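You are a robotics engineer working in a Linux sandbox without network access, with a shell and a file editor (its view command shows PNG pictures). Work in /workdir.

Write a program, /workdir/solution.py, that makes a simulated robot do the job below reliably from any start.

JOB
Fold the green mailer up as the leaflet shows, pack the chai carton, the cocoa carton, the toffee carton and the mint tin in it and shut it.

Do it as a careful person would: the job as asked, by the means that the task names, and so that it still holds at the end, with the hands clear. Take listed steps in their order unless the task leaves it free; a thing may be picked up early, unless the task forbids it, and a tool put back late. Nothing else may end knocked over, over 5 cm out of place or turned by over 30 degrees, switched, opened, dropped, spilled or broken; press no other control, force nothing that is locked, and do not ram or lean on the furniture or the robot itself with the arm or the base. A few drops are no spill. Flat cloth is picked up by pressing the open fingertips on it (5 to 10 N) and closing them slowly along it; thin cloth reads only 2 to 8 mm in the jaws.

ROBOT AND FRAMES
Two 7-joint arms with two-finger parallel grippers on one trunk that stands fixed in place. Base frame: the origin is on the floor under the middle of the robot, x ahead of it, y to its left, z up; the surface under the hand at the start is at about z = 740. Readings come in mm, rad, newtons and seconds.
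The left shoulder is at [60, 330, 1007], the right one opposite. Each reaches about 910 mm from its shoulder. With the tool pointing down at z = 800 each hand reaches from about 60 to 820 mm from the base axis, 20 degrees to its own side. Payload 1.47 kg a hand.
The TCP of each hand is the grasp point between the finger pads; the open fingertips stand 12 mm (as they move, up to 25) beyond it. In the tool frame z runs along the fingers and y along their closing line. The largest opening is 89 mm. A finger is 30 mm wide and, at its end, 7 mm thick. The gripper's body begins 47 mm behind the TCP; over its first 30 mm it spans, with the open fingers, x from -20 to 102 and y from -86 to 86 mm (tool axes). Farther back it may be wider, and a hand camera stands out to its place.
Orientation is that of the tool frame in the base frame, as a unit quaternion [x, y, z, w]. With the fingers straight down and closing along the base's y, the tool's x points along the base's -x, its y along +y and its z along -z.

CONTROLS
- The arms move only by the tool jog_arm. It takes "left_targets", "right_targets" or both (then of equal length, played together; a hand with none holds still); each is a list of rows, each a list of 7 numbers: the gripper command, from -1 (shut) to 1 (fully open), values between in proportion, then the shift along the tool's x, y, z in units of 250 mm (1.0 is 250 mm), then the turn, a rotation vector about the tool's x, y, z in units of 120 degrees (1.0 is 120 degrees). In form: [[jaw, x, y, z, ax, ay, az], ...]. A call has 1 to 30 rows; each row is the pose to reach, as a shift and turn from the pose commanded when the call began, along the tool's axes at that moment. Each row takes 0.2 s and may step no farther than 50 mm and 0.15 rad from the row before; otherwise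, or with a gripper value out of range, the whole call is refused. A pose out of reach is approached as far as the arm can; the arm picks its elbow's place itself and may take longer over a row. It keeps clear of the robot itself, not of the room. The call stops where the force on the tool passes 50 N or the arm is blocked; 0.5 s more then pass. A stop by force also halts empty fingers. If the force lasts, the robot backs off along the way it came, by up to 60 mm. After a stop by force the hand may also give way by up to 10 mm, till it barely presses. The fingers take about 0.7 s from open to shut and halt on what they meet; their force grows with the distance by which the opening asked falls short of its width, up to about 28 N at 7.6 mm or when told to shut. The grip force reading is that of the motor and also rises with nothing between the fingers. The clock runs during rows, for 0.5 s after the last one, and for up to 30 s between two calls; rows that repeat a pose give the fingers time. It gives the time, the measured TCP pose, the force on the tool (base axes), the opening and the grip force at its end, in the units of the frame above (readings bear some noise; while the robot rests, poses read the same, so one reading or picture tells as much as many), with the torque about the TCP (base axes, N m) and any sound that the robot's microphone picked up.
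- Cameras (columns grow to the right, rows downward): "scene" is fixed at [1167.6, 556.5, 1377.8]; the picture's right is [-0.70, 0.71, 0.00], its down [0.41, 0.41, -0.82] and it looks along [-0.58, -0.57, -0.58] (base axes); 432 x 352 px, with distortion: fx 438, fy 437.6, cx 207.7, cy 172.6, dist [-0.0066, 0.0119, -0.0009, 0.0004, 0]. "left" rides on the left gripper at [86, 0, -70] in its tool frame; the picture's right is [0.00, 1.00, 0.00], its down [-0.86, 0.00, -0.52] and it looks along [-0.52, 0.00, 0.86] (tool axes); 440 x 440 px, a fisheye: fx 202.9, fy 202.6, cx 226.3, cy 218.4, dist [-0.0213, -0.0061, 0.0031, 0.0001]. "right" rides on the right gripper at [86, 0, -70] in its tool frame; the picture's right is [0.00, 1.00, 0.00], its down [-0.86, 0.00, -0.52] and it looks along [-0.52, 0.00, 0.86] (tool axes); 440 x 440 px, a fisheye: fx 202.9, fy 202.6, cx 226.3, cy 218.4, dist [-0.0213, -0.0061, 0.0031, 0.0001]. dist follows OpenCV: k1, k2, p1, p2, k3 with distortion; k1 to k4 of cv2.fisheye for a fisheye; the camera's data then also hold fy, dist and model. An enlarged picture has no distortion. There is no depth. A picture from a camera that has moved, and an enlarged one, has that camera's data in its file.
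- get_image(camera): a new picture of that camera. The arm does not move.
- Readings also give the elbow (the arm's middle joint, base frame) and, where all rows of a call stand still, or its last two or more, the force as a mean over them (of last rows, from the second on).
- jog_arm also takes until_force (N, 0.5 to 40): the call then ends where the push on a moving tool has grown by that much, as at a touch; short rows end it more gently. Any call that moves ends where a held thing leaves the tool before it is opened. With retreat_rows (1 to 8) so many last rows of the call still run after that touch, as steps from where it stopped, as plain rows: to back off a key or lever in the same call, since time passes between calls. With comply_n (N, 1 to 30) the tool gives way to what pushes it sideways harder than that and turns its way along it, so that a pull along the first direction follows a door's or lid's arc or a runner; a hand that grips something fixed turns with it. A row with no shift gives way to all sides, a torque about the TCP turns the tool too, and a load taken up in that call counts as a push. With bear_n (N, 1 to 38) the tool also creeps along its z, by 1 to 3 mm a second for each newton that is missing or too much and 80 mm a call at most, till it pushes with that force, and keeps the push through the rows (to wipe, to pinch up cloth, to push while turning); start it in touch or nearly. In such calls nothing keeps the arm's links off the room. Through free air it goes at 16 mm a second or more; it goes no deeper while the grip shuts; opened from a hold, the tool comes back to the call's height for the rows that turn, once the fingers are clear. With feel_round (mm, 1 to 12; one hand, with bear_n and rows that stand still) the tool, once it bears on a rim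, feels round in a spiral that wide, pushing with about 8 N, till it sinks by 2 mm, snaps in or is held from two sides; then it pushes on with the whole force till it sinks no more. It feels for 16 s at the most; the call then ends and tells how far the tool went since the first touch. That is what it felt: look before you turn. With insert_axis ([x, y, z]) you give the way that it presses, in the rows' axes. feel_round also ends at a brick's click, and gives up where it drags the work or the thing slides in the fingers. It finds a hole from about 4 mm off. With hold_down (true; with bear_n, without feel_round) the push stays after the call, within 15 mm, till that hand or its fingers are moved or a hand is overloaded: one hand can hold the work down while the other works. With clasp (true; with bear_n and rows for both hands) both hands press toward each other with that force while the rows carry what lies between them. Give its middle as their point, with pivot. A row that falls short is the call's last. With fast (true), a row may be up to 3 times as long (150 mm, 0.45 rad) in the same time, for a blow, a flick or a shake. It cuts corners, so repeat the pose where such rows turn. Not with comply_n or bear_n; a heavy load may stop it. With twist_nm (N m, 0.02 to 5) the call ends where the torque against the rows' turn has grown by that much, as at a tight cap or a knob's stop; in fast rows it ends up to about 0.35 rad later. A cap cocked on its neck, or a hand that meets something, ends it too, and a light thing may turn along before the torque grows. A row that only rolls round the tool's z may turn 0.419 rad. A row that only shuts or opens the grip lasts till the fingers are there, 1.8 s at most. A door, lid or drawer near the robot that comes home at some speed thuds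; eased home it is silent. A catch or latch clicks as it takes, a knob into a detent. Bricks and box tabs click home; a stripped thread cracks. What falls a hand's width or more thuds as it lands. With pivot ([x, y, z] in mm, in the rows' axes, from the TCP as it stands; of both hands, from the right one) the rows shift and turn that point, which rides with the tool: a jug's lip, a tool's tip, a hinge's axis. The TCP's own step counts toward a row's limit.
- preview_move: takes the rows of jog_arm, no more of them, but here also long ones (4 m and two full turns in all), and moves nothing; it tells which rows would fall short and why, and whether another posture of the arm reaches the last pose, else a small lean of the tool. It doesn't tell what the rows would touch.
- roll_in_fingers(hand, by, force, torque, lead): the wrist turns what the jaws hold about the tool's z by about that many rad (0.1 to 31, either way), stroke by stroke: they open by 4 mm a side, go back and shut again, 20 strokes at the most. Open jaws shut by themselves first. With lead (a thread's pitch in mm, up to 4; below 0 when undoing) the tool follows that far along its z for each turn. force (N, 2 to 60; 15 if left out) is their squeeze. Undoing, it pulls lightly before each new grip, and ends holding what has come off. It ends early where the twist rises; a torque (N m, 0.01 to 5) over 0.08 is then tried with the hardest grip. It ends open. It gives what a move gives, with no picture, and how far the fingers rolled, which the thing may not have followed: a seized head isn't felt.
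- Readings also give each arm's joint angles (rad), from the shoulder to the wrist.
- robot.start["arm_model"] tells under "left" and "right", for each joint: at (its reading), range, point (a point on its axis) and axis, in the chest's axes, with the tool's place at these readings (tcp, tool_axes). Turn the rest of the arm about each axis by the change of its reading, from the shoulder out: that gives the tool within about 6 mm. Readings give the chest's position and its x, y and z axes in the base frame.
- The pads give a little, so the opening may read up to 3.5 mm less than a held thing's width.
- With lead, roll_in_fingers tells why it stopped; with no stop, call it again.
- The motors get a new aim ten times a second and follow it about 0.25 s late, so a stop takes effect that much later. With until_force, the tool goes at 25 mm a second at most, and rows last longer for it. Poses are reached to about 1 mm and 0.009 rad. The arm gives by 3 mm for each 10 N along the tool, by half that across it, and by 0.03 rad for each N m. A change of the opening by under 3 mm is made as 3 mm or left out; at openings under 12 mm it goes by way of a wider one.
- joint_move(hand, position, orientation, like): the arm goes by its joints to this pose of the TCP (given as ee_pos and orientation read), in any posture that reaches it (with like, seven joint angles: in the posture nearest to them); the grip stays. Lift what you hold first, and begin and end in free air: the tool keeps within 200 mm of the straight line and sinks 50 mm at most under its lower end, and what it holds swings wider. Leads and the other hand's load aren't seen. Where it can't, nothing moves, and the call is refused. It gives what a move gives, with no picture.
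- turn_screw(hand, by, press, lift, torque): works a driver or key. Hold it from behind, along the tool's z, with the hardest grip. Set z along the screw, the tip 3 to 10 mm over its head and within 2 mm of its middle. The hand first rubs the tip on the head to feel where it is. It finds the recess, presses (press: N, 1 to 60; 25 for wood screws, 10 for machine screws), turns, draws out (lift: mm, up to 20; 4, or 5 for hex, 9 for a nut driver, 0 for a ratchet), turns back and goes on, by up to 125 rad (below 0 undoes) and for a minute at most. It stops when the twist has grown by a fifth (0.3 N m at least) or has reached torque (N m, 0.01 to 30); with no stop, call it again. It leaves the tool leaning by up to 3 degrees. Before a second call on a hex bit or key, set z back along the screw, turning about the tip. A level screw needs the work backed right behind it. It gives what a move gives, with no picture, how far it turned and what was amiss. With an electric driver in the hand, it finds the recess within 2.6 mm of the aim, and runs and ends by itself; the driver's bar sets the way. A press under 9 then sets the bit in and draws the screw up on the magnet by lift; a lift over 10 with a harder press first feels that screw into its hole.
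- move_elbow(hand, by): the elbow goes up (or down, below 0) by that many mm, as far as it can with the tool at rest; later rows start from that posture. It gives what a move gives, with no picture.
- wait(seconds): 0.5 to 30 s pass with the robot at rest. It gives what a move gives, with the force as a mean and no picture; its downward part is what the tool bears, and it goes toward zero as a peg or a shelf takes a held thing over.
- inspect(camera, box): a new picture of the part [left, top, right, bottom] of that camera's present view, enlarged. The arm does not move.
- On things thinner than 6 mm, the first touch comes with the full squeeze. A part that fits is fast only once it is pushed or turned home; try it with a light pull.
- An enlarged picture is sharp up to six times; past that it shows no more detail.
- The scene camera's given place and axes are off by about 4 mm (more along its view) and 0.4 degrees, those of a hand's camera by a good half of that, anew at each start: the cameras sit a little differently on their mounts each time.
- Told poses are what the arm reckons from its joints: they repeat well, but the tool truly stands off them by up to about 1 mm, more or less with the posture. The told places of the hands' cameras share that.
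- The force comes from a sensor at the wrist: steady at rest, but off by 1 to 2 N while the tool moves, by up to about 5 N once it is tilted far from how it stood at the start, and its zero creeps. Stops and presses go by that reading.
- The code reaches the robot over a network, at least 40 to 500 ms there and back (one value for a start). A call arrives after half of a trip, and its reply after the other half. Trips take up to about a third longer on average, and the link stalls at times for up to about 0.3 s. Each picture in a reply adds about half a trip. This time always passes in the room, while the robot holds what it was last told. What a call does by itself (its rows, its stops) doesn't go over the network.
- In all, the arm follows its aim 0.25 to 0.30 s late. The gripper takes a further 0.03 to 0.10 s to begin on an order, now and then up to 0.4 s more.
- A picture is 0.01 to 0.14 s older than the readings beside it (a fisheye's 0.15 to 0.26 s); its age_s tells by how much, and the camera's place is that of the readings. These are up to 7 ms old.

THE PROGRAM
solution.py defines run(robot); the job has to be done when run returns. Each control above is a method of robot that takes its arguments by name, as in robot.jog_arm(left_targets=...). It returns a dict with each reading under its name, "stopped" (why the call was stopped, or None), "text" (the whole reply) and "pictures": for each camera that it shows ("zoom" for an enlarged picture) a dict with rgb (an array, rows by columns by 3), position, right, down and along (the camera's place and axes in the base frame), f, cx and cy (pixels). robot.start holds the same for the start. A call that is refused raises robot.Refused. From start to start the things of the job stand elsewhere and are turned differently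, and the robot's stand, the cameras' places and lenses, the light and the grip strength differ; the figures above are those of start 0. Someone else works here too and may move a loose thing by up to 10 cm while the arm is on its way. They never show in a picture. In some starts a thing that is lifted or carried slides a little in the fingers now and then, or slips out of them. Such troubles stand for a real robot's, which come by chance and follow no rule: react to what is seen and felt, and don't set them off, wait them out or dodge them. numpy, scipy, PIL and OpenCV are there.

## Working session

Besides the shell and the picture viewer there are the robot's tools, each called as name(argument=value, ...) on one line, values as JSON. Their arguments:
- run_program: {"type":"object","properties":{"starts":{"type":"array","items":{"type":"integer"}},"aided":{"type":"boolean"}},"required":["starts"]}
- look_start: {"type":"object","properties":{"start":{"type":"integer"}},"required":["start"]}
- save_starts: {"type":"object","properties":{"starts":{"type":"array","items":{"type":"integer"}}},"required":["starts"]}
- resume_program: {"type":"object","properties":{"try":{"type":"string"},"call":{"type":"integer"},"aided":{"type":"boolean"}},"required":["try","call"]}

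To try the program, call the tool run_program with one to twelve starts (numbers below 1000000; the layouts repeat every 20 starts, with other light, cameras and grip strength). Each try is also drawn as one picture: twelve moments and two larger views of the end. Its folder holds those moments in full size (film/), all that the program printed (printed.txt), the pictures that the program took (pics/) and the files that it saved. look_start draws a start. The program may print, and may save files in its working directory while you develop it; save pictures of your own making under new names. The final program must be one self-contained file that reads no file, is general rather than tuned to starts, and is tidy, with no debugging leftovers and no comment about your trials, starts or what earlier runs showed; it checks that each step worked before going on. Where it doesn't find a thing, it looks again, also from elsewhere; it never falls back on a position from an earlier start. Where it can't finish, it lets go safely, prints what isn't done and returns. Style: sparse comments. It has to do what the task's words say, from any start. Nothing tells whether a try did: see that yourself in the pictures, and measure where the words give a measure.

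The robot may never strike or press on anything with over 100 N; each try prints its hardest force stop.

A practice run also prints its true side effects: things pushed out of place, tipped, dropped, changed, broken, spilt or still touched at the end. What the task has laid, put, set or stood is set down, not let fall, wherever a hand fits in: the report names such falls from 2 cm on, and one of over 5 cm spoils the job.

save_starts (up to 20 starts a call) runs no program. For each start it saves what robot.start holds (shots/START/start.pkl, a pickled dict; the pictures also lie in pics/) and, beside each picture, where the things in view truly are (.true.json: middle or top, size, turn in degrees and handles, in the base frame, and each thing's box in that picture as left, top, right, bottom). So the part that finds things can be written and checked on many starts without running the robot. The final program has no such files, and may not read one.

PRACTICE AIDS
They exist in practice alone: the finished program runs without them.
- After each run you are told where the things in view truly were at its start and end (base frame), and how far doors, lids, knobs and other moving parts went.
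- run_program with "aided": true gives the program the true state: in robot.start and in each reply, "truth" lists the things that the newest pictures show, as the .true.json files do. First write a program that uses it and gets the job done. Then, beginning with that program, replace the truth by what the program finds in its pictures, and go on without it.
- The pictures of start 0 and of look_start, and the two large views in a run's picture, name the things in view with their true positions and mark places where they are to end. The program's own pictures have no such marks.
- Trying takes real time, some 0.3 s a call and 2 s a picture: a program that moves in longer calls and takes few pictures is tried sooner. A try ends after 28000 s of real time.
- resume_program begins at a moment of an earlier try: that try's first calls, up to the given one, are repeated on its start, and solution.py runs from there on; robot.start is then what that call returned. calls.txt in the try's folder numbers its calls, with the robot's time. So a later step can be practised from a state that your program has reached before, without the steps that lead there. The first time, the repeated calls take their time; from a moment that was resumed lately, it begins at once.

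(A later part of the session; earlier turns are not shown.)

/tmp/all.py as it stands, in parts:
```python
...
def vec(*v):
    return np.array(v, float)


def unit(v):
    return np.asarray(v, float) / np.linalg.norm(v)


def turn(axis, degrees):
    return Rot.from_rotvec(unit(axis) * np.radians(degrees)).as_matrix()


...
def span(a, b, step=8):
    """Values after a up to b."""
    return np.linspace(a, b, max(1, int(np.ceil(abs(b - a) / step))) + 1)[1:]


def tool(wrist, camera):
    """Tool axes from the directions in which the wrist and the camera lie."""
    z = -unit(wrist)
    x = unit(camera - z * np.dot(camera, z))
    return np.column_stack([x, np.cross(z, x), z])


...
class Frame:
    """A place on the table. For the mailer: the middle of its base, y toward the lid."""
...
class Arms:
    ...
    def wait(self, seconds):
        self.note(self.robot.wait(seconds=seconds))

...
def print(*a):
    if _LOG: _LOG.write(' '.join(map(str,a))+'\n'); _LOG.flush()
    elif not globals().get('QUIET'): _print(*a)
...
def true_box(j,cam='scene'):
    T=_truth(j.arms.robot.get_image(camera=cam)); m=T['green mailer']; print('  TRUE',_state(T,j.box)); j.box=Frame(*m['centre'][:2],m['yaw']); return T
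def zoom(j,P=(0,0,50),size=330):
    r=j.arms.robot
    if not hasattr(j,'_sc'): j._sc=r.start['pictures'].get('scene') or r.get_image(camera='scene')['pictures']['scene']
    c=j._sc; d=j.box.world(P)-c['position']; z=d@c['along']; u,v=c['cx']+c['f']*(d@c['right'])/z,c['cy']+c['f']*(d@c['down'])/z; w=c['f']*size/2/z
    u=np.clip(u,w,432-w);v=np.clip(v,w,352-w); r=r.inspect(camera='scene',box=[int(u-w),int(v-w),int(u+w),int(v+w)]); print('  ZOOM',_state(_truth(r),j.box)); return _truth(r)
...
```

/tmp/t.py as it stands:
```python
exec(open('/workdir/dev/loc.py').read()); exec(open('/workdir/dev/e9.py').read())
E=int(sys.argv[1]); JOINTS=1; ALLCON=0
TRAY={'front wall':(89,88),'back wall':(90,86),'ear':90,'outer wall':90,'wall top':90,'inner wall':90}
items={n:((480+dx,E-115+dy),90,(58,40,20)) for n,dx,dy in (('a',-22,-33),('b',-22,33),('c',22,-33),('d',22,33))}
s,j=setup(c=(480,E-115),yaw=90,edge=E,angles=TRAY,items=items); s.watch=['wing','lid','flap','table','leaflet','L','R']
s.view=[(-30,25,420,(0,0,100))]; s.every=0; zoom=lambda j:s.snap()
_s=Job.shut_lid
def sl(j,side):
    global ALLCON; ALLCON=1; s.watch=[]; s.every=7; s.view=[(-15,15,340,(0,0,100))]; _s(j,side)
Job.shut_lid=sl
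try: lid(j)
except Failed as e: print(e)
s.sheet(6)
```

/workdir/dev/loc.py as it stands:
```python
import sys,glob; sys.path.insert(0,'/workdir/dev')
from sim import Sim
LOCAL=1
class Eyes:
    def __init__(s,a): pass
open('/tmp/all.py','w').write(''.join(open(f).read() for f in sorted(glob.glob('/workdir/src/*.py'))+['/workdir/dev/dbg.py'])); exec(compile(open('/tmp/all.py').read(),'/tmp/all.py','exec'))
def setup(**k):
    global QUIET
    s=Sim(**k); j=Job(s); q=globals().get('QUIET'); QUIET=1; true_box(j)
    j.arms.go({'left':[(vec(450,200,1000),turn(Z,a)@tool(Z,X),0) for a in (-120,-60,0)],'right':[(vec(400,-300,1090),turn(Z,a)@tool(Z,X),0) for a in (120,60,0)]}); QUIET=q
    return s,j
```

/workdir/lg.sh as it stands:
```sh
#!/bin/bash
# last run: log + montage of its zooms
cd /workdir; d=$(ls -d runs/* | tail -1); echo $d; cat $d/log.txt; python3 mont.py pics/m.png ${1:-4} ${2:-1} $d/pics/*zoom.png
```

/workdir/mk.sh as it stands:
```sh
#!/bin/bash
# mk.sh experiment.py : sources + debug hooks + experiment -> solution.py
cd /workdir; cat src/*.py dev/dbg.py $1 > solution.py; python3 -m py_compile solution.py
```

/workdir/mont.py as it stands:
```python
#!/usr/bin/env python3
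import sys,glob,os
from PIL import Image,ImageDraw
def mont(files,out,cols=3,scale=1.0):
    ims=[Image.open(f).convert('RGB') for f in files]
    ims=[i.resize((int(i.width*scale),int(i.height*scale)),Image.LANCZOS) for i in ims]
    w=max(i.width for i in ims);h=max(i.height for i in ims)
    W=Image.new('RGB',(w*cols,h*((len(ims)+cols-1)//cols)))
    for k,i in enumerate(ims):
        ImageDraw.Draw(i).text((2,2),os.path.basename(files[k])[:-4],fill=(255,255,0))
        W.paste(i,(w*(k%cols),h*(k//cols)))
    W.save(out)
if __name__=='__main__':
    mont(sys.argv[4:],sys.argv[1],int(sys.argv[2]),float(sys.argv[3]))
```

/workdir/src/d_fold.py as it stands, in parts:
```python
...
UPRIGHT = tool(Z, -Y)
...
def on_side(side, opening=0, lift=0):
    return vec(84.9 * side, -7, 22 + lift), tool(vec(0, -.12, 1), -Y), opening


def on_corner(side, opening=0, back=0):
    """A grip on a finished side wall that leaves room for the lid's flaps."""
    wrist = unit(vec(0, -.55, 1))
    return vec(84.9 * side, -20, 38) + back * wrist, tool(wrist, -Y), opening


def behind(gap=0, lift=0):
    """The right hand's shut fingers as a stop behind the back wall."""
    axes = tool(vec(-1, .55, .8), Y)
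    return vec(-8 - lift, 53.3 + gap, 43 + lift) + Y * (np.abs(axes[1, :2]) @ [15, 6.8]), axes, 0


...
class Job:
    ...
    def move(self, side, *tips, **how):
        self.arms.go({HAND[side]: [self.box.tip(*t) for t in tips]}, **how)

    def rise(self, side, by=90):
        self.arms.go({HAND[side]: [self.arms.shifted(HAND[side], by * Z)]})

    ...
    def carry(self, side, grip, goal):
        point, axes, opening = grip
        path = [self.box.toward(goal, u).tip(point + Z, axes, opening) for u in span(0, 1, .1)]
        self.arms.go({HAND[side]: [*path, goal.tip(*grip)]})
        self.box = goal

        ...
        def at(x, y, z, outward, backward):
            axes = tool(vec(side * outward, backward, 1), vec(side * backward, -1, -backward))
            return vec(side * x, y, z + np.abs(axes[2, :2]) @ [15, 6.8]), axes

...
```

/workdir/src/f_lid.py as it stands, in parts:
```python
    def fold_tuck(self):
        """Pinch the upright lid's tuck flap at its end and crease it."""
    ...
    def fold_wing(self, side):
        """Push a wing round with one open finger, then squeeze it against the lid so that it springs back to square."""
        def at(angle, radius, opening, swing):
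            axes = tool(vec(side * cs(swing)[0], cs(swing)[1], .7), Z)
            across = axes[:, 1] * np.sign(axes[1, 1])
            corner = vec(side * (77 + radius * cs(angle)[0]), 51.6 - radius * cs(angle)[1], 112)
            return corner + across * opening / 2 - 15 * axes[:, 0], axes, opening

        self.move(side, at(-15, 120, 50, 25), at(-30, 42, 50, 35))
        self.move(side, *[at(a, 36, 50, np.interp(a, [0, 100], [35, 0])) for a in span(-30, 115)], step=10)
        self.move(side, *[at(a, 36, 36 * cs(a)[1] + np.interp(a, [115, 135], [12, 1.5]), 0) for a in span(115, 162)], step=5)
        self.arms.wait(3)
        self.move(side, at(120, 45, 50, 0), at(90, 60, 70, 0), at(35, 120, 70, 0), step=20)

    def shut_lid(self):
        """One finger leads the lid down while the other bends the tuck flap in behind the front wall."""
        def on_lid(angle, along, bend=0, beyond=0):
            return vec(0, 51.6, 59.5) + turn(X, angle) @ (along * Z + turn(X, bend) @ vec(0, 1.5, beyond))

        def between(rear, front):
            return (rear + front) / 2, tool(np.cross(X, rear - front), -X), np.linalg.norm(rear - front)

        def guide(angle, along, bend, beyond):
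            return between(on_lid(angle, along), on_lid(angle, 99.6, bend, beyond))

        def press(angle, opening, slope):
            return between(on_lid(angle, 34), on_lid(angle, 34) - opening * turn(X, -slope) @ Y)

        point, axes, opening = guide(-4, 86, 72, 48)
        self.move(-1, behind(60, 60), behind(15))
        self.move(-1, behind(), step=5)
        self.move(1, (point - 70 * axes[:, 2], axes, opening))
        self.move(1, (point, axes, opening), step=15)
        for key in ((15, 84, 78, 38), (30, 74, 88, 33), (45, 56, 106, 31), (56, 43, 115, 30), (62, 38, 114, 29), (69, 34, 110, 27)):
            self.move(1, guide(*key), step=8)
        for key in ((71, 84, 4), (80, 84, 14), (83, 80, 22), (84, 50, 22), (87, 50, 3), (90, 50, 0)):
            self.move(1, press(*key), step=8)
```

View /workdir/pics/s.png

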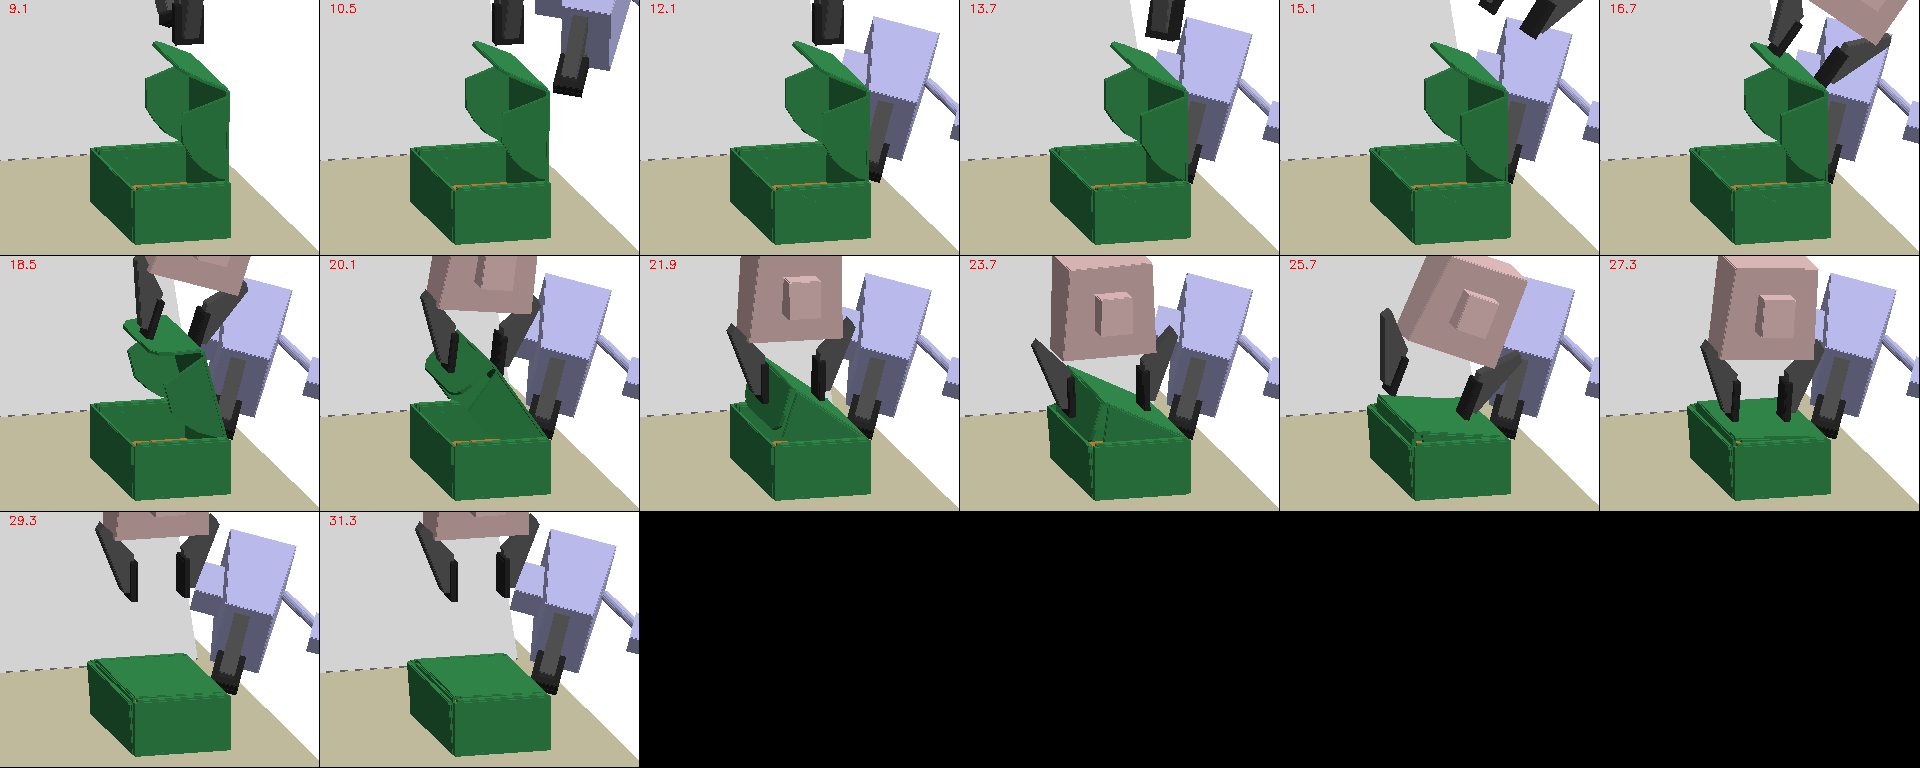

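```bash
cd /workdir && python3 - <<'E'
s=open('src/d_fold.py').read()
s=s.replace("tool(vec(-1, .55, .8), Y)","tool(vec(-1, .45, .65), -Y)")
s=s.replace('''def on_corner(side, opening=0, back=0):''','''def on_corner(side, opening=0, lift=0):''').replace('''    wrist = unit(vec(0, -.55, 1))
    return vec(84.9 * side, -20, 38) + back * wrist, tool(wrist, -Y), opening''','''    return vec(84.9 * side, -20, 38 + lift), tool(vec(0, -.55, 1), -Y), opening''')
open('src/d_fold.py','w').write(s)
s=open('src/f_lid.py').read()
s=s.replace("at(-15, 120, 50, 25), at(-30, 42, 50, 35)","at(-20, 100, 50, 10), at(-50, 42, 50, 15)").replace("at(a, 36, 50, np.interp(a, [0, 100], [35, 0])) for a in span(-30, 115)","at(a, np.interp(a, [-50, 0, 60], [42, 30, 36]), 50, np.interp(a, [40, 100], [15, 0]))\n                          for a in span(-50, 115)")
s=s.replace("behind(60, 60), behind(15)","behind(20, 110, 40), behind(15, 20)")
open('src/f_lid.py','w').write(s)
s=open('src/d_fold.py').read()
s=s.replace("def behind(gap=0, lift=0)","def behind(gap=0, aside=0, lift=0)").replace("vec(-8 - lift, 53.3","vec(-8 - aside, 53.3")
open('src/d_fold.py','w').write(s)
E
cat > dev/e9.py <<'E'
def lid(j):
    j.move(1,(vec(190,50,220),tool(vec(1,0,.8),-Y),60))
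    j.fold_tuck(); zoom(j); j.fold_wing(1); zoom(j)
    p,r,o=on_corner(1,30,50)
    j.move(1,(p+40*X,r,o),(p,r,o),on_corner(1,30),on_corner(1),settle=3)
    p,r,o=on_corner(-1,30,50)
    j.move(-1,on_corner(-1,30),on_corner(-1,30),(p,r,o),(p-70*X,r,o))
    j.fold_wing(-1); zoom(j)
    j.move(1,on_corner(1,30),on_corner(1,30),on_corner(1,30,50),(vec(150,-20,130),UPRIGHT,50),(vec(120,40,240),UPRIGHT,50))
    true_box(j); j.shut_lid(); j.rise(1); j.move(-1,behind(15,20),behind(20,140,60)); j.arms.wait(10); zoom(j)
def run(robot):
    j=Job(robot); true_box(j)
    try:
        j.move(1,(vec(200,-7,220),UPRIGHT,40))
        j.move(-1,on_corner(-1,30,50),on_corner(-1,30),on_corner(-1),settle=3)
        j.carry(-1,on_corner(-1),Frame(475,55,90)); true_box(j)
        lid(j)
    except Failed as e: print('FAILED',e)
    true_box(j); zoom(j,size=220)
E
sed -i 's/480+dx,E-115+dy/475+dx,max(0,E-180)+dy/; s/c=(480,E-115)/c=(475,max(0,E-180))/; s/^try: lid(j)/j.move(-1,on_corner(-1,30,50),on_corner(-1,30),on_corner(-1),settle=3)\ntry: lid(j)/; s/def sl(j,side)/def sl(j)/; s/_s(j,side)/_s(j)/; s/s.watch=\[\]; //' /tmp/t.py; python3 /tmp/t.py 122 | cut -c1-230 | head -22
```

```text
t9 |R -85,-20,38 o9 F-1,1,2 T21,5,17 q0.1,0.8,0.4,1.5,-0.1,1.4,0.5 |    Rpadn|liw:31 Rpadp|low:31
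t11 |L 190,50,220 o60 |R F-0,1,-1 q0.7,-0.3,-0.8,2.5,0.8,1.1,-0.5 | M 0,-1,2 90 t0    
t14 |L 65,52,192 o60 q1.2,-0.1,-1.1,2.5,1.4,1.1,-2.4 | M 0,-3,2 90 t1 bw=86    Lpadp~tf=14
t16 |L 56,52,188 o3 F-2,1,-3 T10,-12,-23 |R F1,-3,3 T12,-4,-57 q | M 0,-4,2 90 t1 bw=88   Lpadn|tf:34 Lpadp|tf:34 Lpadp~tf=-0
t20 |L 56,27,143 o2 F4,-2,4 |R F-2,3,-2 T-19,-5,63 q0.5,0.9,-0.5,2.0,1.6,2.2,-0.6 | bw=85 lid=7 tf=122    Lpadn~tf=-0 Ltipn~lid=6 Lbody~rlw=7
t24 |L F-0,-2,16 T38,64,12 |R F1,1,0 T2,2,34 q | M -0,-3,2 91 t1    
t27 |L 149,-11,182 o24 q0.3,0.7,-0.6,1.8,1.3,2.1,-1.4 | M 0,-5,3 90 t1 tf=67    Lbody~rlw=11 Ltipn~lid=7 Lpadn~tf=-0
t29 |L 106,110,100 o50 |R F-0,1,2 T23,6,24 q0.8,-0.3,-0.5,2.9,1.6,0.7,-2.5 | M 0,-7,3 90 t2 lid=5   
t34 |L 71,44,100 o50 F2,-1,1 |R F-3,3,-2 T-6,12,69 q0.7,0.1,-0.4,2.5,1.4,1.0,-2.5 | M -0,-9,4 90 t3 lid=-8 rlw=109 tf=61   Lribn|rlw:1 Ltipn|rlw:5 Rconn|tf:3 Lribn~rlw=-0 Lpadp~lid=0
t35 |L 52,47,100 o14 F-1,-0,4 T-8,-2,15 |R F-2,-3,4 T18,13,-59 q | M -0,-10,4 90 t3 lid=5 rlw=163   Lpadn|rlw:5 Lpadp|lid:5 Ltipn|rlw:4 Ltipn~rlw=-0 Lpadp~lid=-0
t38 |L F2,-2,1 |R F-1,3,-1 T-5,1,62 q |    
t40 |L 184,18,100 o70 |R F0,-3,0 T-7,-1,-58 q0.4,0.2,-0.5,2.4,1.2,1.2,-2.5 | M 0,-12,5 90 t3 lid=-1 rlw=88   Ltipn|rlw:3 Ltipn~rlw=-0 Lpadp~lid=-0
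t45 |L 85,-20,38 o9 F0,-9,0 T10,6,81 |R F-0,7,2 T6,10,67 q0.7,0.7,-0.3,1.5,0.4,1.4,0.2 | M 0,-14,6 90 t5 tf=63   Lpadn|row:31 Lpadp|riw:29
t47 |L F-1,-2,-0 T-1,14,42 |R -155,-20,88 o30 q-0.0,0.6,0.4,1.6,-0.0,1.5,0.4 | M -0,-15,7 90 t6    Ltipp|d:5
t51 |L F1,3,2 T32,-13,-66 |R -106,110,100 o50 q-0.0,-0.2,0.3,2.9,1.7,0.9,-2.5 | M -0,-17,7 90 t6 rlw=86   Ltipp|d:8 Rribp~llw=11
t55 |L F1,-3,-0 T-3,3,54 |R -71,44,100 o50 F-2,-0,-0 q-0.0,0.1,0.2,2.5,1.4,0.9,-2.5 | llw=109 lid=-8 tf=61   Lconn|tf:5 Ltipp|d:10 Rribp|llw:0 Rtipp|llw:6 Rtipp~llw=-0 Rpadn~lid=0
t57 |L F2,3,-2 T-4,-4,-49 |R -52,47,100 o14 F-2,-2,0 q | M 0,-18,7 90 t6 llw=165 lid=5   Rpadn|lid:5 Rpadp|llw:5 Rtipp|llw:5 Rtipp~llw=-0 Rpadn~lid=-0
t60 |L F-1,-2,2 T15,8,58 |R F2,-0,-4 T-7,17,-18 q |    
t62 |L F0,3,-1 T12,-5,-58 |R -184,18,100 o70 q-0.2,0.2,0.1,2.4,1.1,1.1,-2.5 | M -0,-20,7 90 t6 llw=89 lid=-1   Ltipp|d:7 Rtipp|llw:3 Rtipp~llw=-0 Rpadn~lid=-0
t65 |L 120,40,240 o50 q0.9,-0.2,-0.4,2.1,-0.1,1.2,0.6 | M 5,-20,2 90 t0 lid=1 rlw=58 tf=63   Lpadp|rlw:1 Lpadp~rlw=-0 Lbody~tf=13
  TRUE M 5,-20,2 90 t0 bw=87 fw=88 lbe=90 lfe=90 liw=90 llw=89 low=90 lwt=90 rbe=90 rfe=90 riw=90 rlw=58 row=90 rwt=90 tf=63
t68 |R -28,82,43 o0 q0.2,0.2,0.3,2.6,2.3,0.8,-1.6 |    
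```

```bash
cd /workdir && sed -i 's/vec(84.9 \* side, -20, 38 + lift)/vec(84.9 * side, -22 - lift \/ 2, 38 + lift)/' src/d_fold.py && sed -i 's/vec(150,-20,130)/vec(170,-45,110)/' dev/e9.py && ./mk.sh dev/e9.py
```

```text
(no output)
```

resume_program(try="020_start6", call=86, aided=true)

```text
start 6: the program ran to its end; ended at 228 s after 6 calls; force stops 0; side effects: none; picture: runs/021_start6/film.png
truly, at the start (base frame, mm): green mailer middle [487.0, 80.0, 741.0], turned 138.0 degrees; chai carton middle [740.0, 166.0, 751.0], turned 54.0 degrees; green mailer inside top [484.0, 77.0, 743.0], turned 138.0 degrees; cocoa carton middle [757.0, -4.0, 750.0], turned 4.0 degrees; toffee carton middle [649.0, -152.0, 750.0], turned -141.0 degrees; mint tin middle [730.0, -115.0, 749.0], turned 166.0 degrees; green mailer left lid wing middle [452.0, -104.0, 741.0], turned to 0.0 degrees (shut 90.0, open 0.0); green mailer right outer wall middle [400.0, 159.0, 741.0], turned to -0.0 degrees (shut 90.0, open 0.0); green mailer right front ear middle [461.0, 211.0, 741.0], turned to -0.0 degrees (shut 90.0, open 0.0); green mailer right wall top middle [376.0, 181.0, 741.0], turned to -0.0 degrees (shut 90.0, open 0.0); leaflet middle [546.0, -329.0, 873.0], turned -174.0 degrees; green mailer right inner wall middle [353.0, 202.0, 741.0], turned to -0.0 degrees (shut 90.0, open 0.0); green mailer left back ear middle [513.0, -51.0, 741.0], turned to 0.0 degrees (shut 90.0, open 0.0); green mailer right back ear middle [354.0, 94.0, 741.0], turned to 0.0 degrees (shut 90.0, open 0.0); green mailer lid middle [380.0, -38.0, 741.0], turned to -0.0 degrees (shut 90.0, open 0.0); green mailer front wall middle [541.0, 140.0, 741.0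], turned to 0.0 degrees (shut 90.0, open 0.0)
truly, at the end (base frame, mm): green mailer middle [482.0, 160.0, 741.0], turned 90.0 degrees; chai carton middle [740.0, 166.0, 751.0], turned 54.0 degrees; green mailer inside top [478.0, 160.0, 743.0], turned 90.0 degrees; cocoa carton middle [757.0, -4.0, 750.0], turned 4.0 degrees; toffee carton middle [649.0, -152.0, 750.0], turned -141.0 degrees; mint tin middle [730.0, -115.0, 749.0], turned 166.0 degrees; green mailer left wall top middle [481.0, 75.0, 800.0], turned to 80.0 degrees (shut 90.0, open 0.0); green mailer left front ear middle [511.0, 75.0, 769.0], turned to 89.4 degrees (shut 90.0, open 0.0); green mailer left inner wall middle [481.0, 78.0, 773.0], turned to 99.2 degrees (shut 90.0, open 0.0); green mailer left outer wall middle [481.0, 71.0, 771.0], turned to 89.6 degrees (shut 90.0, open 0.0); green mailer left lid wing middle [430.0, 62.0, 850.0], turned to 0.2 degrees (shut 90.0, open 0.0); green mailer left back ear middle [452.0, 75.0, 769.0], turned to 89.5 degrees (shut 90.0, open 0.0); green mailer front wall middle [534.0, 160.0, 770.0], turned to 89.1 degrees (shut 90.0, open 0.0); green mailer lid middle [430.0, 160.0, 849.0], turned to 0.4 degrees (shut 90.0, open 0.0); green mailer tuck flap middle [430.0, 160.0, 925.0], turned to 0.0 degrees (shut 90.0, open 0.0); green mailer back wall middle [430.0, 160.0, 771.0], turned to 89.7 degrees (shut 90.0, open 0.0)
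truly, parts that move: green mailer left lid wing turns from 90 (shut) to 0 (open) degrees: 0 at the start, 0 to 0.2 on the way, 0.2 at the end; green mailer right outer wall turns from 90 (shut) to 0 (open) degrees: -0 at the start, -3.9 to 90.5 on the way, 89.6 at the end; green mailer right front ear turns from 90 (shut) to 0 (open) degrees: -0 at the start, -27.8 to 158 on the way, 89.8 at the end; green mailer right wall top turns from 90 (shut) to 0 (open) degrees: -0 at the start, -1.2 to 99.2 on the way, 80.1 at the end; green mailer right inner wall turns from 90 (shut) to 0 (open) degrees: -0 at the start, -0.8 to 109.7 on the way, 99.1 at the end; green mailer left back ear turns from 90 (shut) to 0 (open) degrees: 0 at the start, -1.3 to 158.9 on the way, 89.5 at the end; green mailer right back ear turns from 90 (shut) to 0 (open) degrees: 0 at the start, -1.2 to 160.9 on the way, 89.8 at the end; green mailer lid turns from 90 (shut) to 0 (open) degrees: -0 at the start, -0 to 0.7 on the way, 0.4 at the end
```

```bash
cd /workdir && ./lg.sh 5 0.8 | cut -c1-220
```

```text
runs/021_start6
  TRUE M 482,160,741 90 t0 liw=99 low=90 lwt=80 riw=99 row=90 rwt=80
t224 |L 200,-7,219 o40 | M 0,0,1 90 t0 fw=89 lbe=90 lfe=89 liw=99 low=90 lwt=80   
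t226 |R -84,-42,97 o29 F0,-0,1 | bw=90  ['right hand out of reach, approached as far as the arm can: row 3 (row 3: the arm is stretched; short by 11.0 mm and 0.052 rad)'] 
FAILED a pose was out of reach
  TRUE M 0,0,1 90 t0 bw=90 fw=89 lbe=90 lfe=89 liw=99 low=90 lwt=80
  ZOOM M 0,0,1 90 t0 bw=90 fw=89 lbe=90 lfe=89 liw=99 low=90 lwt=80
```

View /workdir/pics/m.png

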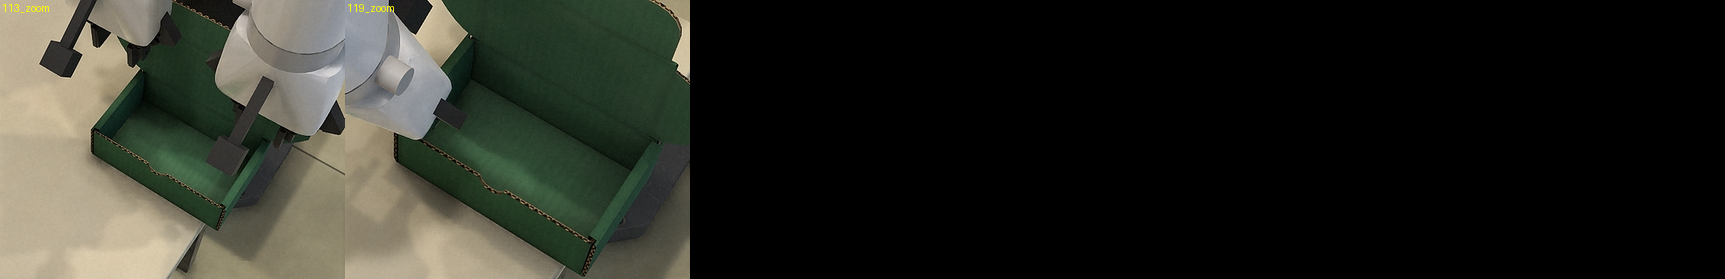

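```bash
cd /workdir && python3 - <<'E'
s=open('dev/e9.py').read()
s=s.replace('''        j.move(-1,on_corner(-1,30,50),on_corner(-1,30),on_corner(-1),settle=3)
        j.carry(-1,on_corner(-1),Frame(475,55,90)); true_box(j)
''','''        j.move(-1,on_side(-1,30),on_side(-1),settle=3)
        j.carry(-1,on_side(-1),Frame(475,55,90))
        j.move(-1,on_side(-1,30),on_side(-1,30),on_side(-1,30,16),on_corner(-1,30),on_corner(-1),settle=3); true_box(j)
''')
open('dev/e9.py','w').write(s)
E
./mk.sh dev/e9.py
```

```text
(no output)
```

resume_program(try="020_start6", call=86, aided=true)

```text
start 6: the program ran to its end; ended at 364 s after 53 calls; force stops 0; side effects: mailer lid is still touched; mailer flap is still touched; picture: runs/022_start6/film.png
truly, at the start (base frame, mm): green mailer middle [487.0, 80.0, 741.0], turned 138.0 degrees; chai carton middle [740.0, 166.0, 751.0], turned 54.0 degrees; green mailer inside top [484.0, 77.0, 743.0], turned 138.0 degrees; cocoa carton middle [757.0, -4.0, 750.0], turned 4.0 degrees; toffee carton middle [649.0, -152.0, 750.0], turned -141.0 degrees; mint tin middle [730.0, -115.0, 749.0], turned 166.0 degrees; green mailer left lid wing middle [452.0, -104.0, 741.0], turned to 0.0 degrees (shut 90.0, open 0.0); green mailer right outer wall middle [400.0, 159.0, 741.0], turned to -0.0 degrees (shut 90.0, open 0.0); green mailer right front ear middle [461.0, 211.0, 741.0], turned to -0.0 degrees (shut 90.0, open 0.0); green mailer right wall top middle [376.0, 181.0, 741.0], turned to -0.0 degrees (shut 90.0, open 0.0); leaflet middle [546.0, -329.0, 873.0], turned -174.0 degrees; green mailer right inner wall middle [353.0, 202.0, 741.0], turned to -0.0 degrees (shut 90.0, open 0.0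); green mailer left back ear middle [513.0, -51.0, 741.0], turned to 0.0 degrees (shut 90.0, open 0.0); green mailer right back ear middle [354.0, 94.0, 741.0], turned to 0.0 degrees (shut 90.0, open 0.0); green mailer lid middle [380.0, -38.0, 741.0], turned to -0.0 degrees (shut 90.0, open 0.0); green mailer front wall middle [541.0, 140.0, 741.0], turned to 0.0 degrees (shut 90.0, open 0.0)
truly, at the end (base frame, mm): green mailer middle [510.0, 55.0, 792.0], turned 90.0 degrees; chai carton middle [740.0, 166.0, 751.0], turned 54.0 degrees; green mailer inside top [506.0, 55.0, 793.0], turned 90.0 degrees; cocoa carton middle [757.0, -4.0, 750.0], turned 4.0 degrees; toffee carton middle [649.0, -152.0, 750.0], turned -141.0 degrees; mint tin middle [730.0, -115.0, 749.0], turned 166.0 degrees; green mailer tuck flap middle [486.0, 56.0, 926.0], turned to 121.2 degrees (shut 90.0, open 0.0); green mailer lid middle [459.0, 55.0, 893.0], turned to 14.5 degrees (shut 90.0, open 0.0); green mailer right lid wing middle [480.0, 131.0, 890.0], turned to 93.9 degrees (shut 90.0, open 0.0); green mailer left lid wing middle [480.0, -20.0, 891.0], turned to 94.6 degrees (shut 90.0, open 0.0); green mailer back wall middle [455.0, 55.0, 815.0], turned to 90.4 degrees (shut 90.0, open 0.0); green mailer right wall top middle [503.0, 140.0, 850.0], turned to 80.3 degrees (shut 90.0, open 0.0); green mailer left wall top middle [503.0, -30.0, 851.0], turned to 79.6 degrees (shut 90.0, open 0.0); green mailer front wall middle [558.0, 55.0, 827.0], turned to 89.5 degrees (shut 90.0, open 0.0); green mailer right inner wall middle [506.0, 137.0, 823.0], turned to 98.9 degrees (shut 90.0, open 0.0); green mailer left inner wall middle [506.0, -26.0, 823.0], turned to 99.6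 degrees (shut 90.0, open 0.0)
truly, parts that move: green mailer left lid wing turns from 90 (shut) to 0 (open) degrees: 0 at the start, 0 to 163.1 on the way, 94.6 at the end; green mailer right outer wall turns from 90 (shut) to 0 (open) degrees: -0 at the start, -0 to 90.4 on the way, 89.8 at the end; green mailer right front ear turns from 90 (shut) to 0 (open) degrees: -0 at the start, -0 to 89.9 on the way, 89.5 at the end; green mailer right wall top turns from 90 (shut) to 0 (open) degrees: -0 at the start, -0 to 80.7 on the way, 80.3 at the end; green mailer right inner wall turns from 90 (shut) to 0 (open) degrees: -0 at the start, -0 to 100.1 on the way, 98.9 at the end; green mailer left back ear turns from 90 (shut) to 0 (open) degrees: 0 at the start, 0 to 0 on the way, 0 at the end; green mailer right back ear turns from 90 (shut) to 0 (open) degrees: 0 at the start, 0 to 0 on the way, 0 at the end; green mailer lid turns from 90 (shut) to 0 (open) degrees: -0 at the start, -0.7 to 41.4 on the way, 14.5 at the end
```

```bash
cd /workdir && ./lg.sh 5 0.8 | cut -c1-220
```

```text
runs/022_start6
  TRUE M 482,160,741 90 t0 liw=99 low=90 lwt=80 riw=99 row=90 rwt=80
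t224 |L 200,-6,220 o40 | M 0,0,1 90 t0 bw=90 fw=89 liw=99 low=90 lwt=80 rwt=80   
t227 |L 200,-7,219 o40 |R -85,-7,22 o10 F0,-0,1 | M 1,1,2 90 t0 rfe=89 riw=99   
t230 |R -190,0,22 o10 F0,1,1 | M -105,8,2 90 t0    
t235 |R -85,-22,38 o10 | M 1,0,2 90 t0    
  TRUE M 1,0,2 90 t0 bw=90 fw=89 liw=100 low=90 lwt=80 rfe=89 riw=99 rwt=80
t238 |L 190,51,219 o60 F-0,-0,-1 | M -1,-0,2 90 t0    
t242 |L 65,52,191 o60 F-1,0,-1 |    
t245 |L 56,52,187 o3 |    
t250 |L 56,28,143 o3 F0,-1,3 |R -86,-21,37 o10 F-0,1,1 | M -1,1,1 90 t0 tf=123   
t254 |    
t258 |L 149,-10,181 o24 F-0,-1,-0 | M -1,-0,2 90 t0 tf=72   
  ZOOM M -1,-0,2 90 t0 bw=90 fw=89 liw=100 low=90 lwt=80 rwt=80 tf=72
t263 |L 106,111,99 o50 F-0,-0,-1 | row=90   
t269 |L 71,44,99 o50 F2,0,-1 | M -1,-0,3 90 t1 lid=2 rlw=115   
t271 |L 51,47,99 o13 F2,-0,-0 | M -1,-0,2 90 t0 lid=-1 rlw=162   
t275 |    
t278 |L 185,18,99 o70 F-0,-1,-0 | rlw=94   
  ZOOM M -1,-0,2 90 t0 bw=90 fw=89 liw=101 low=90 lwt=80 rlw=94 row=90 rwt=80
t285 |L 85,-21,37 o10 | M 0,0,1 90 t0    
t288 |R -155,-47,88 o30 F-0,-1,0 |    
t292 |R -106,110,100 o49 F-0,0,1 |    
t298 |L F3,-0,-0 |R -71,44,100 o49 F-2,-0,0 | M 0,0,3 90 t1 llw=117 lid=2   
t300 |R -52,47,100 o13 F-1,-0,0 | llw=163 lid=-1   
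t304 | M 0,0,2 90 t0    
t307 |R -184,18,100 o70 F-0,-0,1 | llw=95   
  ZOOM M 0,0,2 90 t0 bw=90 fw=89 llw=95 low=90 lwt=80 riw=100 rlw=94 row=90 rwt=80
t312 |L 121,41,238 o50 F0,0,-1 |    
  TRUE M 0,0,1 90 t0 bw=90 liw=100 llw=95 low=90 lwt=80 rlw=94 rwt=80 tf=71
t316 |L 120,41,239 o50 F1,-0,-0 |R -27,83,43 o0 |    
t318 |R -8,68,43 o0 |    
t322 |L 0,79,218 o56 F0,-0,-1 |    
t325 |L -0,38,162 o56 F0,0,-1 |    
t328 |L -1,10,149 o45 F0,1,0 | M -1,-9,1 90 t0 lid=6 tf=88   
t330 |L -1,-5,129 o44 F0,1,3 | M -1,-11,1 90 t0 lid=18 tf=104   
t332 |L -0,-11,105 o48 F0,0,5 | M -1,-13,1 90 t0 lid=28 tf=121   
t334 |L -1,-10,89 o53 F1,1,7 T19,3,-1 | M -2,-12,1 90 t0 lid=36 tf=128   
t335 |L -0,-10,83 o60 F1,1,9 T32,4,0 | M -1,-11,1 90 t0 tf=123   
t337 |L -1,-11,76 o66 F1,1,10 T43,0,2 | lid=41 tf=121   
t339 |L -1,-20,81 o86 F-0,4,11 T68,-2,4 | M -2,-14,1 90 t0 lid=34 tf=95   
t341 |L -2,-20,89 o88 F1,4,18 T107,-15,-3 | M -3,-19,1 90 t0 lid=26 tf=97   
t342 |L -3,-19,95 o83 F2,2,23 T104,-33,-4 | M -3,-25,1 90 t0 lid=16 tf=104   
t344 |L -3,-2,91 o53 F5,9,31 T116,-41,3 | lid=5 tf=134   
t346 |L -4,-10,81 o53 F1,1,25 T89,-23,0 | lid=23   
t347 |L -3,-11,79 o53 F1,1,28 T103,-14,1 | lid=26   
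t349 |L 0,-6,144 o49 F0,-0,-1 | M -1,-27,49 90 t3 lid=15 tf=126 stopped in row 3 (left hand): the held thing left the tool; the commanded pose is now the measured one  
t350 |L 0,-7,151 o49 F0,-0,-1 | M -1,-35,53 90 t7 tf=121   
t352 |R -148,88,103 o0 |    
t362 |R -148,88,103 o0 |    
  ZOOM M -1,-35,52 90 t7 bw=90 fw=90 liw=100 llw=95 lwt=80 lid=14 riw=99 rlw=94 rwt=80 tf=121
  TRUE M -1,-35,52 90 t7 bw=90 fw=90 liw=100 llw=95 lwt=80 lid=14 riw=99 rlw=94 rwt=80 tf=121
  ZOOM M 0,0,52 90 t7 bw=90 fw=90 liw=100 llw=95 lwt=80 lid=14 riw=99 rlw=94 rwt=80 tf=121
```

View /workdir/pics/m.png

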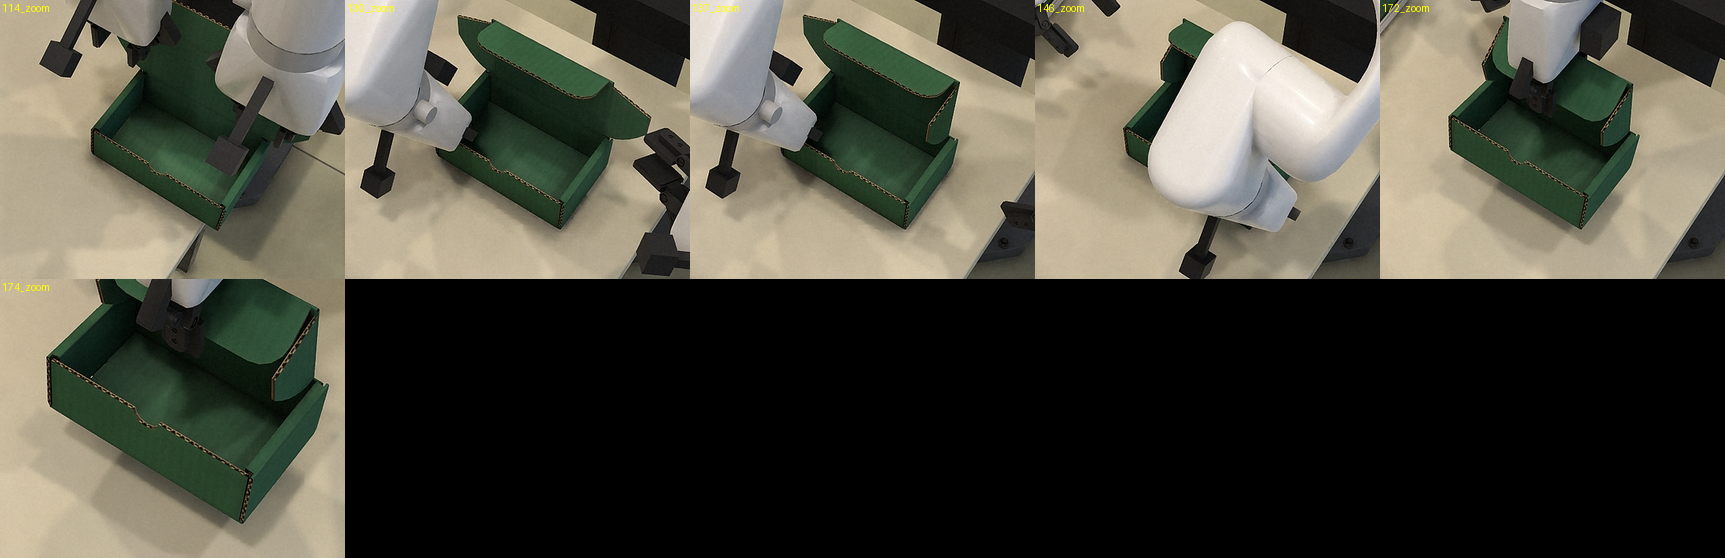

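```bash
cd /workdir && grep -n "" runs/022_start6/calls.txt | sed -n '115,125p' | cut -c1-120; python3 - <<'E'
s=open('/workdir/src/f_lid.py').read()
i=s.index("        def press(angle")
s=s[:i]+'''        def press(angle, opening, slope):
            return between(on_lid(angle, 66), on_lid(angle, 66) - opening * turn(X, slope) @ Y)

        point, axes, opening = between(vec(0, 62, 152), on_lid(0, 99.6, 66, 38))
        self.move(-1, behind(20, 110, 40), behind(15, 20))
        self.move(-1, behind(), step=5)
        self.move(1, (point - 50 * axes[:, 2], axes, opening))
        self.move(1, (point, axes, opening), between(vec(0, 62, 140), on_lid(2, 99.6, 90, 36)), step=15)
        for key in ((20, 74, 104, 36, 5), (35, 68, 110, 36, 2), (48, 66, 116, 35), (58, 66, 116, 34), (66, 66, 112, 33)):
            self.move(1, guide(*key), step=8)
        for key in ((68, 62, 25), (78, 62, 12), (86, 62, 4), (89, 62, 2), (91, 62, 2)):
            self.move(1, press(*key), step=8)
'''
s=s.replace('''        def guide(angle, along, bend, beyond):
            return between(on_lid(angle, along),''','''        def guide(angle, along, bend, beyond, lag=0):
            return between(on_lid(angle - lag, along),''')
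open('/workdir/src/f_lid.py','w').write(s)
E
cat > /tmp/t2.py <<'E'
exec(open('/workdir/dev/loc.py').read())
JOINTS=0; ALLCON=0
TRAY={'front wall':(89,89),'back wall':(90,90),'ear':90,'outer wall':90,'wall top':90,'inner wall':90,'wing':94,'flap':71}
for mu,full in ((.9,0),(.9,1),(.35,1)):
    print('---',mu,full); QUIET=1
    s,j=setup(c=(475,50),yaw=90,edge=230,angles=TRAY,items={n:((475+dx,50+dy),90,(58,40,20)) for n,dx,dy in (('a',-25,-33),('b',-25,33),('c',17,-33),('d',17,33))} if full else {})
    for g,n in enumerate(s.gn):
        if n[1:4]=='tip': s.m.geom_friction[g,0]=mu
    s.m.dof_frictionloss[s.m.joint('lid').dofadr[0]]=.06
    for n in ('front wall','back wall'): s.m.dof_frictionloss[s.m.joint(n).dofadr[0]]=1
    s.every=0; s.view=[(-15,15,340,(0,0,100))]
    j.move(-1,(vec(-220,30,200),tool(vec(-.6,0,1),X),0)); s.watch=['R']; QUIET=0
    try: j.shut_lid(); j.rise(1)
    except Failed as e: print(e)
E
python3 /tmp/t2.py | cut -c1-150 | grep -v "^t1[0-4] "
```

```text
115:115 311.6 s jog_arm
116:116 312.0 s get_image
117:117 316.3 s jog_arm
118:118 318.2 s jog_arm
119:119 322.4 s jog_arm
120:120 325.2 s jog_arm
121:121 327.8 s jog_arm
122:122 330.1 s jog_arm
123:123 331.9 s jog_arm
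124:124 333.6 s jog_arm
125:125 335.0 s jog_arm
--- 0.9 0
t16 |L 0,63,208 o51 |    
t17 |L -0,37,150 o54 F-0,-0,2 | tf=89   Ltipn|tf:2
t19 |L 0,10,133 o47 F0,-1,2 | lid=19 tf=102   Ltipn|tf:3
t20 |L 0,-6,116 o44 F0,-2,2 | M 0,1,2 90 t0 lid=34 tf=108   Ltipn|tf:3 Rtipp|bw:1
t21 |L 0,-16,101 o40 F0,-3,5 | lid=46 tf=112   Lpadp|lid:5 Ltipn|tf:3 Rtipp|bw:2
t22 |L 0,-22,89 o39 F0,-4,5 | lid=56   Ltipn|tf:3 Ltipp|lid:1 Rtipp|bw:2
t23 |L 0,-26,79 o41 F0,-4,4 | lid=64 tf=108   Ltipn|tf:3 Ltipp|lid:5 Rtipp|bw:3
t24 |L -0,-37,73 o62 F-0,1,2 |R | fw=87 tf=102   Ltipp|lid:3
t24 |L -0,-43,69 o62 F-0,-0,2 | lid=76 tf=98   Ltipp|lid:3
t25 |L -0,-45,64 o62 F-0,-1,2 | lid=84 tf=94   Ltipp|lid:3
t26 |L -0,-45,62 o62 F-0,-1,2 | lid=87 tf=91   Ltipp|lid:3
t26 |L -0,-45,59 o62 F-0,-1,2 | lid=89   Ltipp|lid:3
t27 |L -0,-45,149 o62 |    
--- 0.9 1
t16 |L 0,63,208 o51 |    
t18 |L -0,37,150 o54 F-0,-0,2 | tf=89   Ltipn|tf:2
t19 |L -0,10,133 o47 F-0,-1,2 | lid=19 tf=103   Ltipn|tf:3
t20 |L 0,-6,116 o44 F0,-2,2 | lid=34 tf=108   Ltipn|tf:3 Rtipp|bw:1
t21 |L 0,-16,100 o40 F0,-3,4 | M 0,1,2 90 t0 lid=46 tf=112   Lpadp|lid:4 Ltipn|tf:3 Rtipp|bw:2
t22 |L 0,-22,89 o39 F0,-3,4 | lid=56   Ltipn|tf:3 Ltipp|lid:1 Rtipp|bw:2
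t23 |L 0,-26,79 o41 F0,-4,4 | lid=64 tf=108   Ltipn|tf:3 Ltipp|lid:6 Rtipp|bw:2
t24 |L -0,-37,73 o62 F-0,1,2 |R | fw=87 lid=66 tf=102   Ltipp|lid:3
t25 |L -0,-43,69 o62 F-0,-0,3 | lid=76 tf=98   Ltipp|lid:3
t25 |L -0,-45,64 o62 F-0,-0,2 | lid=84 tf=94   Ltipp|lid:3
t26 |L -0,-45,62 o62 F-0,-0,2 | lid=87 tf=91   Ltipp|lid:3
t26 |L -0,-45,59 o62 F-0,-0,2 | lid=89   Ltipp|lid:3
t27 |L -0,-45,149 o62 |    
--- 0.35 1
t16 |L 0,63,208 o51 |    
t18 |L -0,37,150 o54 F-0,-0,2 | tf=89   Ltipn|tf:2
t19 |L -0,10,133 o47 F-0,-1,2 | lid=19 tf=103   Ltipn|tf:3
t20 |L 0,-6,116 o44 F0,-2,2 | lid=33 tf=108   Ltipn|tf:3 Rtipp|bw:1
t21 |L 0,-16,100 o40 F0,-3,4 | M 0,1,2 90 t0 lid=46 tf=112   Lpadp|lid:3 Ltipn|tf:3 Rtipp|bw:2
t22 |L 0,-22,88 o39 F0,-4,3 | lid=56   Ltipn|tf:3 Ltipp|lid:1 Rtipp|bw:2
t23 |L 0,-26,78 o40 F0,-3,2 | lid=64 tf=109   Ltipn|tf:3 Ltipp|lid:4 Rtipp|bw:2
t24 |L 0,-37,73 o62 F0,1,2 | fw=87 tf=102   Ltipp|lid:3
t25 |L 0,-43,69 o62 F0,0,2 | lid=76 tf=98   Ltipp|lid:3
t25 |L -0,-45,64 o62 F-0,-0,2 | lid=84 tf=94   Ltipp|lid:3
t26 |L -0,-45,62 o62 F-0,-0,2 | lid=87 tf=91   Ltipp|lid:3
t26 |L -0,-45,59 o62 F-0,-0,2 | lid=89   Ltipp|lid:3
t27 |L -0,-45,149 o62 |    
```

```bash
cd /workdir && cat > dev/e10.py <<'E'
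def run(robot):
    j=Job(robot); true_box(j)
    try:
        j.shut_lid(); j.rise(1); j.move(-1,behind(15,20),behind(20,140,60)); j.move(1,(vec(120,100,300),UPRIGHT,50)); zoom(j); j.arms.wait(10)
    except Failed as e: print('FAILED',e)
    true_box(j); zoom(j,size=220)
E
./mk.sh dev/e10.py
```

```text
(no output)
```

resume_program(try="022_start6", call=116, aided=true)

```text
start 6: the program ran to its end; ended at 360 s after 22 calls; force stops 0; side effects: none; picture: runs/023_start6/film.png
truly, at the start (base frame, mm): green mailer middle [487.0, 80.0, 741.0], turned 138.0 degrees; chai carton middle [740.0, 166.0, 751.0], turned 54.0 degrees; green mailer inside top [484.0, 77.0, 743.0], turned 138.0 degrees; cocoa carton middle [757.0, -4.0, 750.0], turned 4.0 degrees; toffee carton middle [649.0, -152.0, 750.0], turned -141.0 degrees; mint tin middle [730.0, -115.0, 749.0], turned 166.0 degrees; green mailer left lid wing middle [452.0, -104.0, 741.0], turned to 0.0 degrees (shut 90.0, open 0.0); green mailer right outer wall middle [400.0, 159.0, 741.0], turned to -0.0 degrees (shut 90.0, open 0.0); green mailer right front ear middle [461.0, 211.0, 741.0], turned to -0.0 degrees (shut 90.0, open 0.0); green mailer right wall top middle [376.0, 181.0, 741.0], turned to -0.0 degrees (shut 90.0, open 0.0); leaflet middle [546.0, -329.0, 873.0], turned -174.0 degrees; green mailer right inner wall middle [353.0, 202.0, 741.0], turned to -0.0 degrees (shut 90.0, open 0.0); green mailer left back ear middle [513.0, -51.0, 741.0], turned to 0.0 degrees (shut 90.0, open 0.0); green mailer right back ear middle [354.0, 94.0, 741.0], turned to 0.0 degrees (shut 90.0, open 0.0); green mailer lid middle [380.0, -38.0, 741.0], turned to -0.0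 degrees (shut 90.0, open 0.0); green mailer front wall middle [541.0, 140.0, 741.0], turned to 0.0 degrees (shut 90.0, open 0.0)
truly, at the end (base frame, mm): green mailer middle [477.0, 56.0, 741.0], turned 90.0 degrees; chai carton middle [740.0, 166.0, 751.0], turned 54.0 degrees; green mailer inside top [473.0, 56.0, 743.0], turned 90.0 degrees; cocoa carton middle [757.0, -4.0, 750.0], turned 4.0 degrees; toffee carton middle [649.0, -152.0, 750.0], turned -141.0 degrees; mint tin middle [730.0, -115.0, 749.0], turned 166.0 degrees; green mailer left wall top middle [477.0, -30.0, 800.0], turned to 79.6 degrees (shut 90.0, open 0.0); green mailer left outer wall middle [477.0, -33.0, 771.0], turned to 89.6 degrees (shut 90.0, open 0.0); green mailer left inner wall middle [477.0, -26.0, 773.0], turned to 99.6 degrees (shut 90.0, open 0.0); green mailer left lid wing middle [477.0, -20.0, 779.0], turned to 94.7 degrees (shut 90.0, open 0.0); green mailer left front ear middle [506.0, -29.0, 769.0], turned to 89.5 degrees (shut 90.0, open 0.0); green mailer back wall middle [426.0, 56.0, 771.0], turned to 91.2 degrees (shut 90.0, open 0.0); green mailer lid middle [477.0, 56.0, 800.0], turned to 88.7 degrees (shut 90.0, open 0.0); green mailer tuck flap middle [526.0, 56.0, 774.0], turned to 90.8 degrees (shut 90.0, open 0.0); green mailer front wall middle [529.0, 56.0, 770.0], turned to 89.2 degrees (shut 90.0, open 0.0); green mailer right lid wing middle [477.0, 131.0, 779.0], turned to 93.9 degrees (shut 90.0, open 0.0)
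truly, parts that move: green mailer left lid wing turns from 90 (shut) to 0 (open) degrees: 0 at the start, 0 to 163.1 on the way, 94.7 at the end; green mailer right outer wall turns from 90 (shut) to 0 (open) degrees: -0 at the start, -0 to 90.4 on the way, 89.8 at the end; green mailer right front ear turns from 90 (shut) to 0 (open) degrees: -0 at the start, -0 to -0 on the way, -0 at the end; green mailer right wall top turns from 90 (shut) to 0 (open) degrees: -0 at the start, -0 to 80.7 on the way, 80.2 at the end; green mailer right inner wall turns from 90 (shut) to 0 (open) degrees: -0 at the start, -0 to 100.1 on the way, 99 at the end; green mailer left back ear turns from 90 (shut) to 0 (open) degrees: 0 at the start, 0 to 0 on the way, 0 at the end; green mailer right back ear turns from 90 (shut) to 0 (open) degrees: 0 at the start, 0 to 0 on the way, 0 at the end; green mailer lid turns from 90 (shut) to 0 (open) degrees: -0 at the start, -0.7 to 88.7 on the way, 88.7 at the end
```

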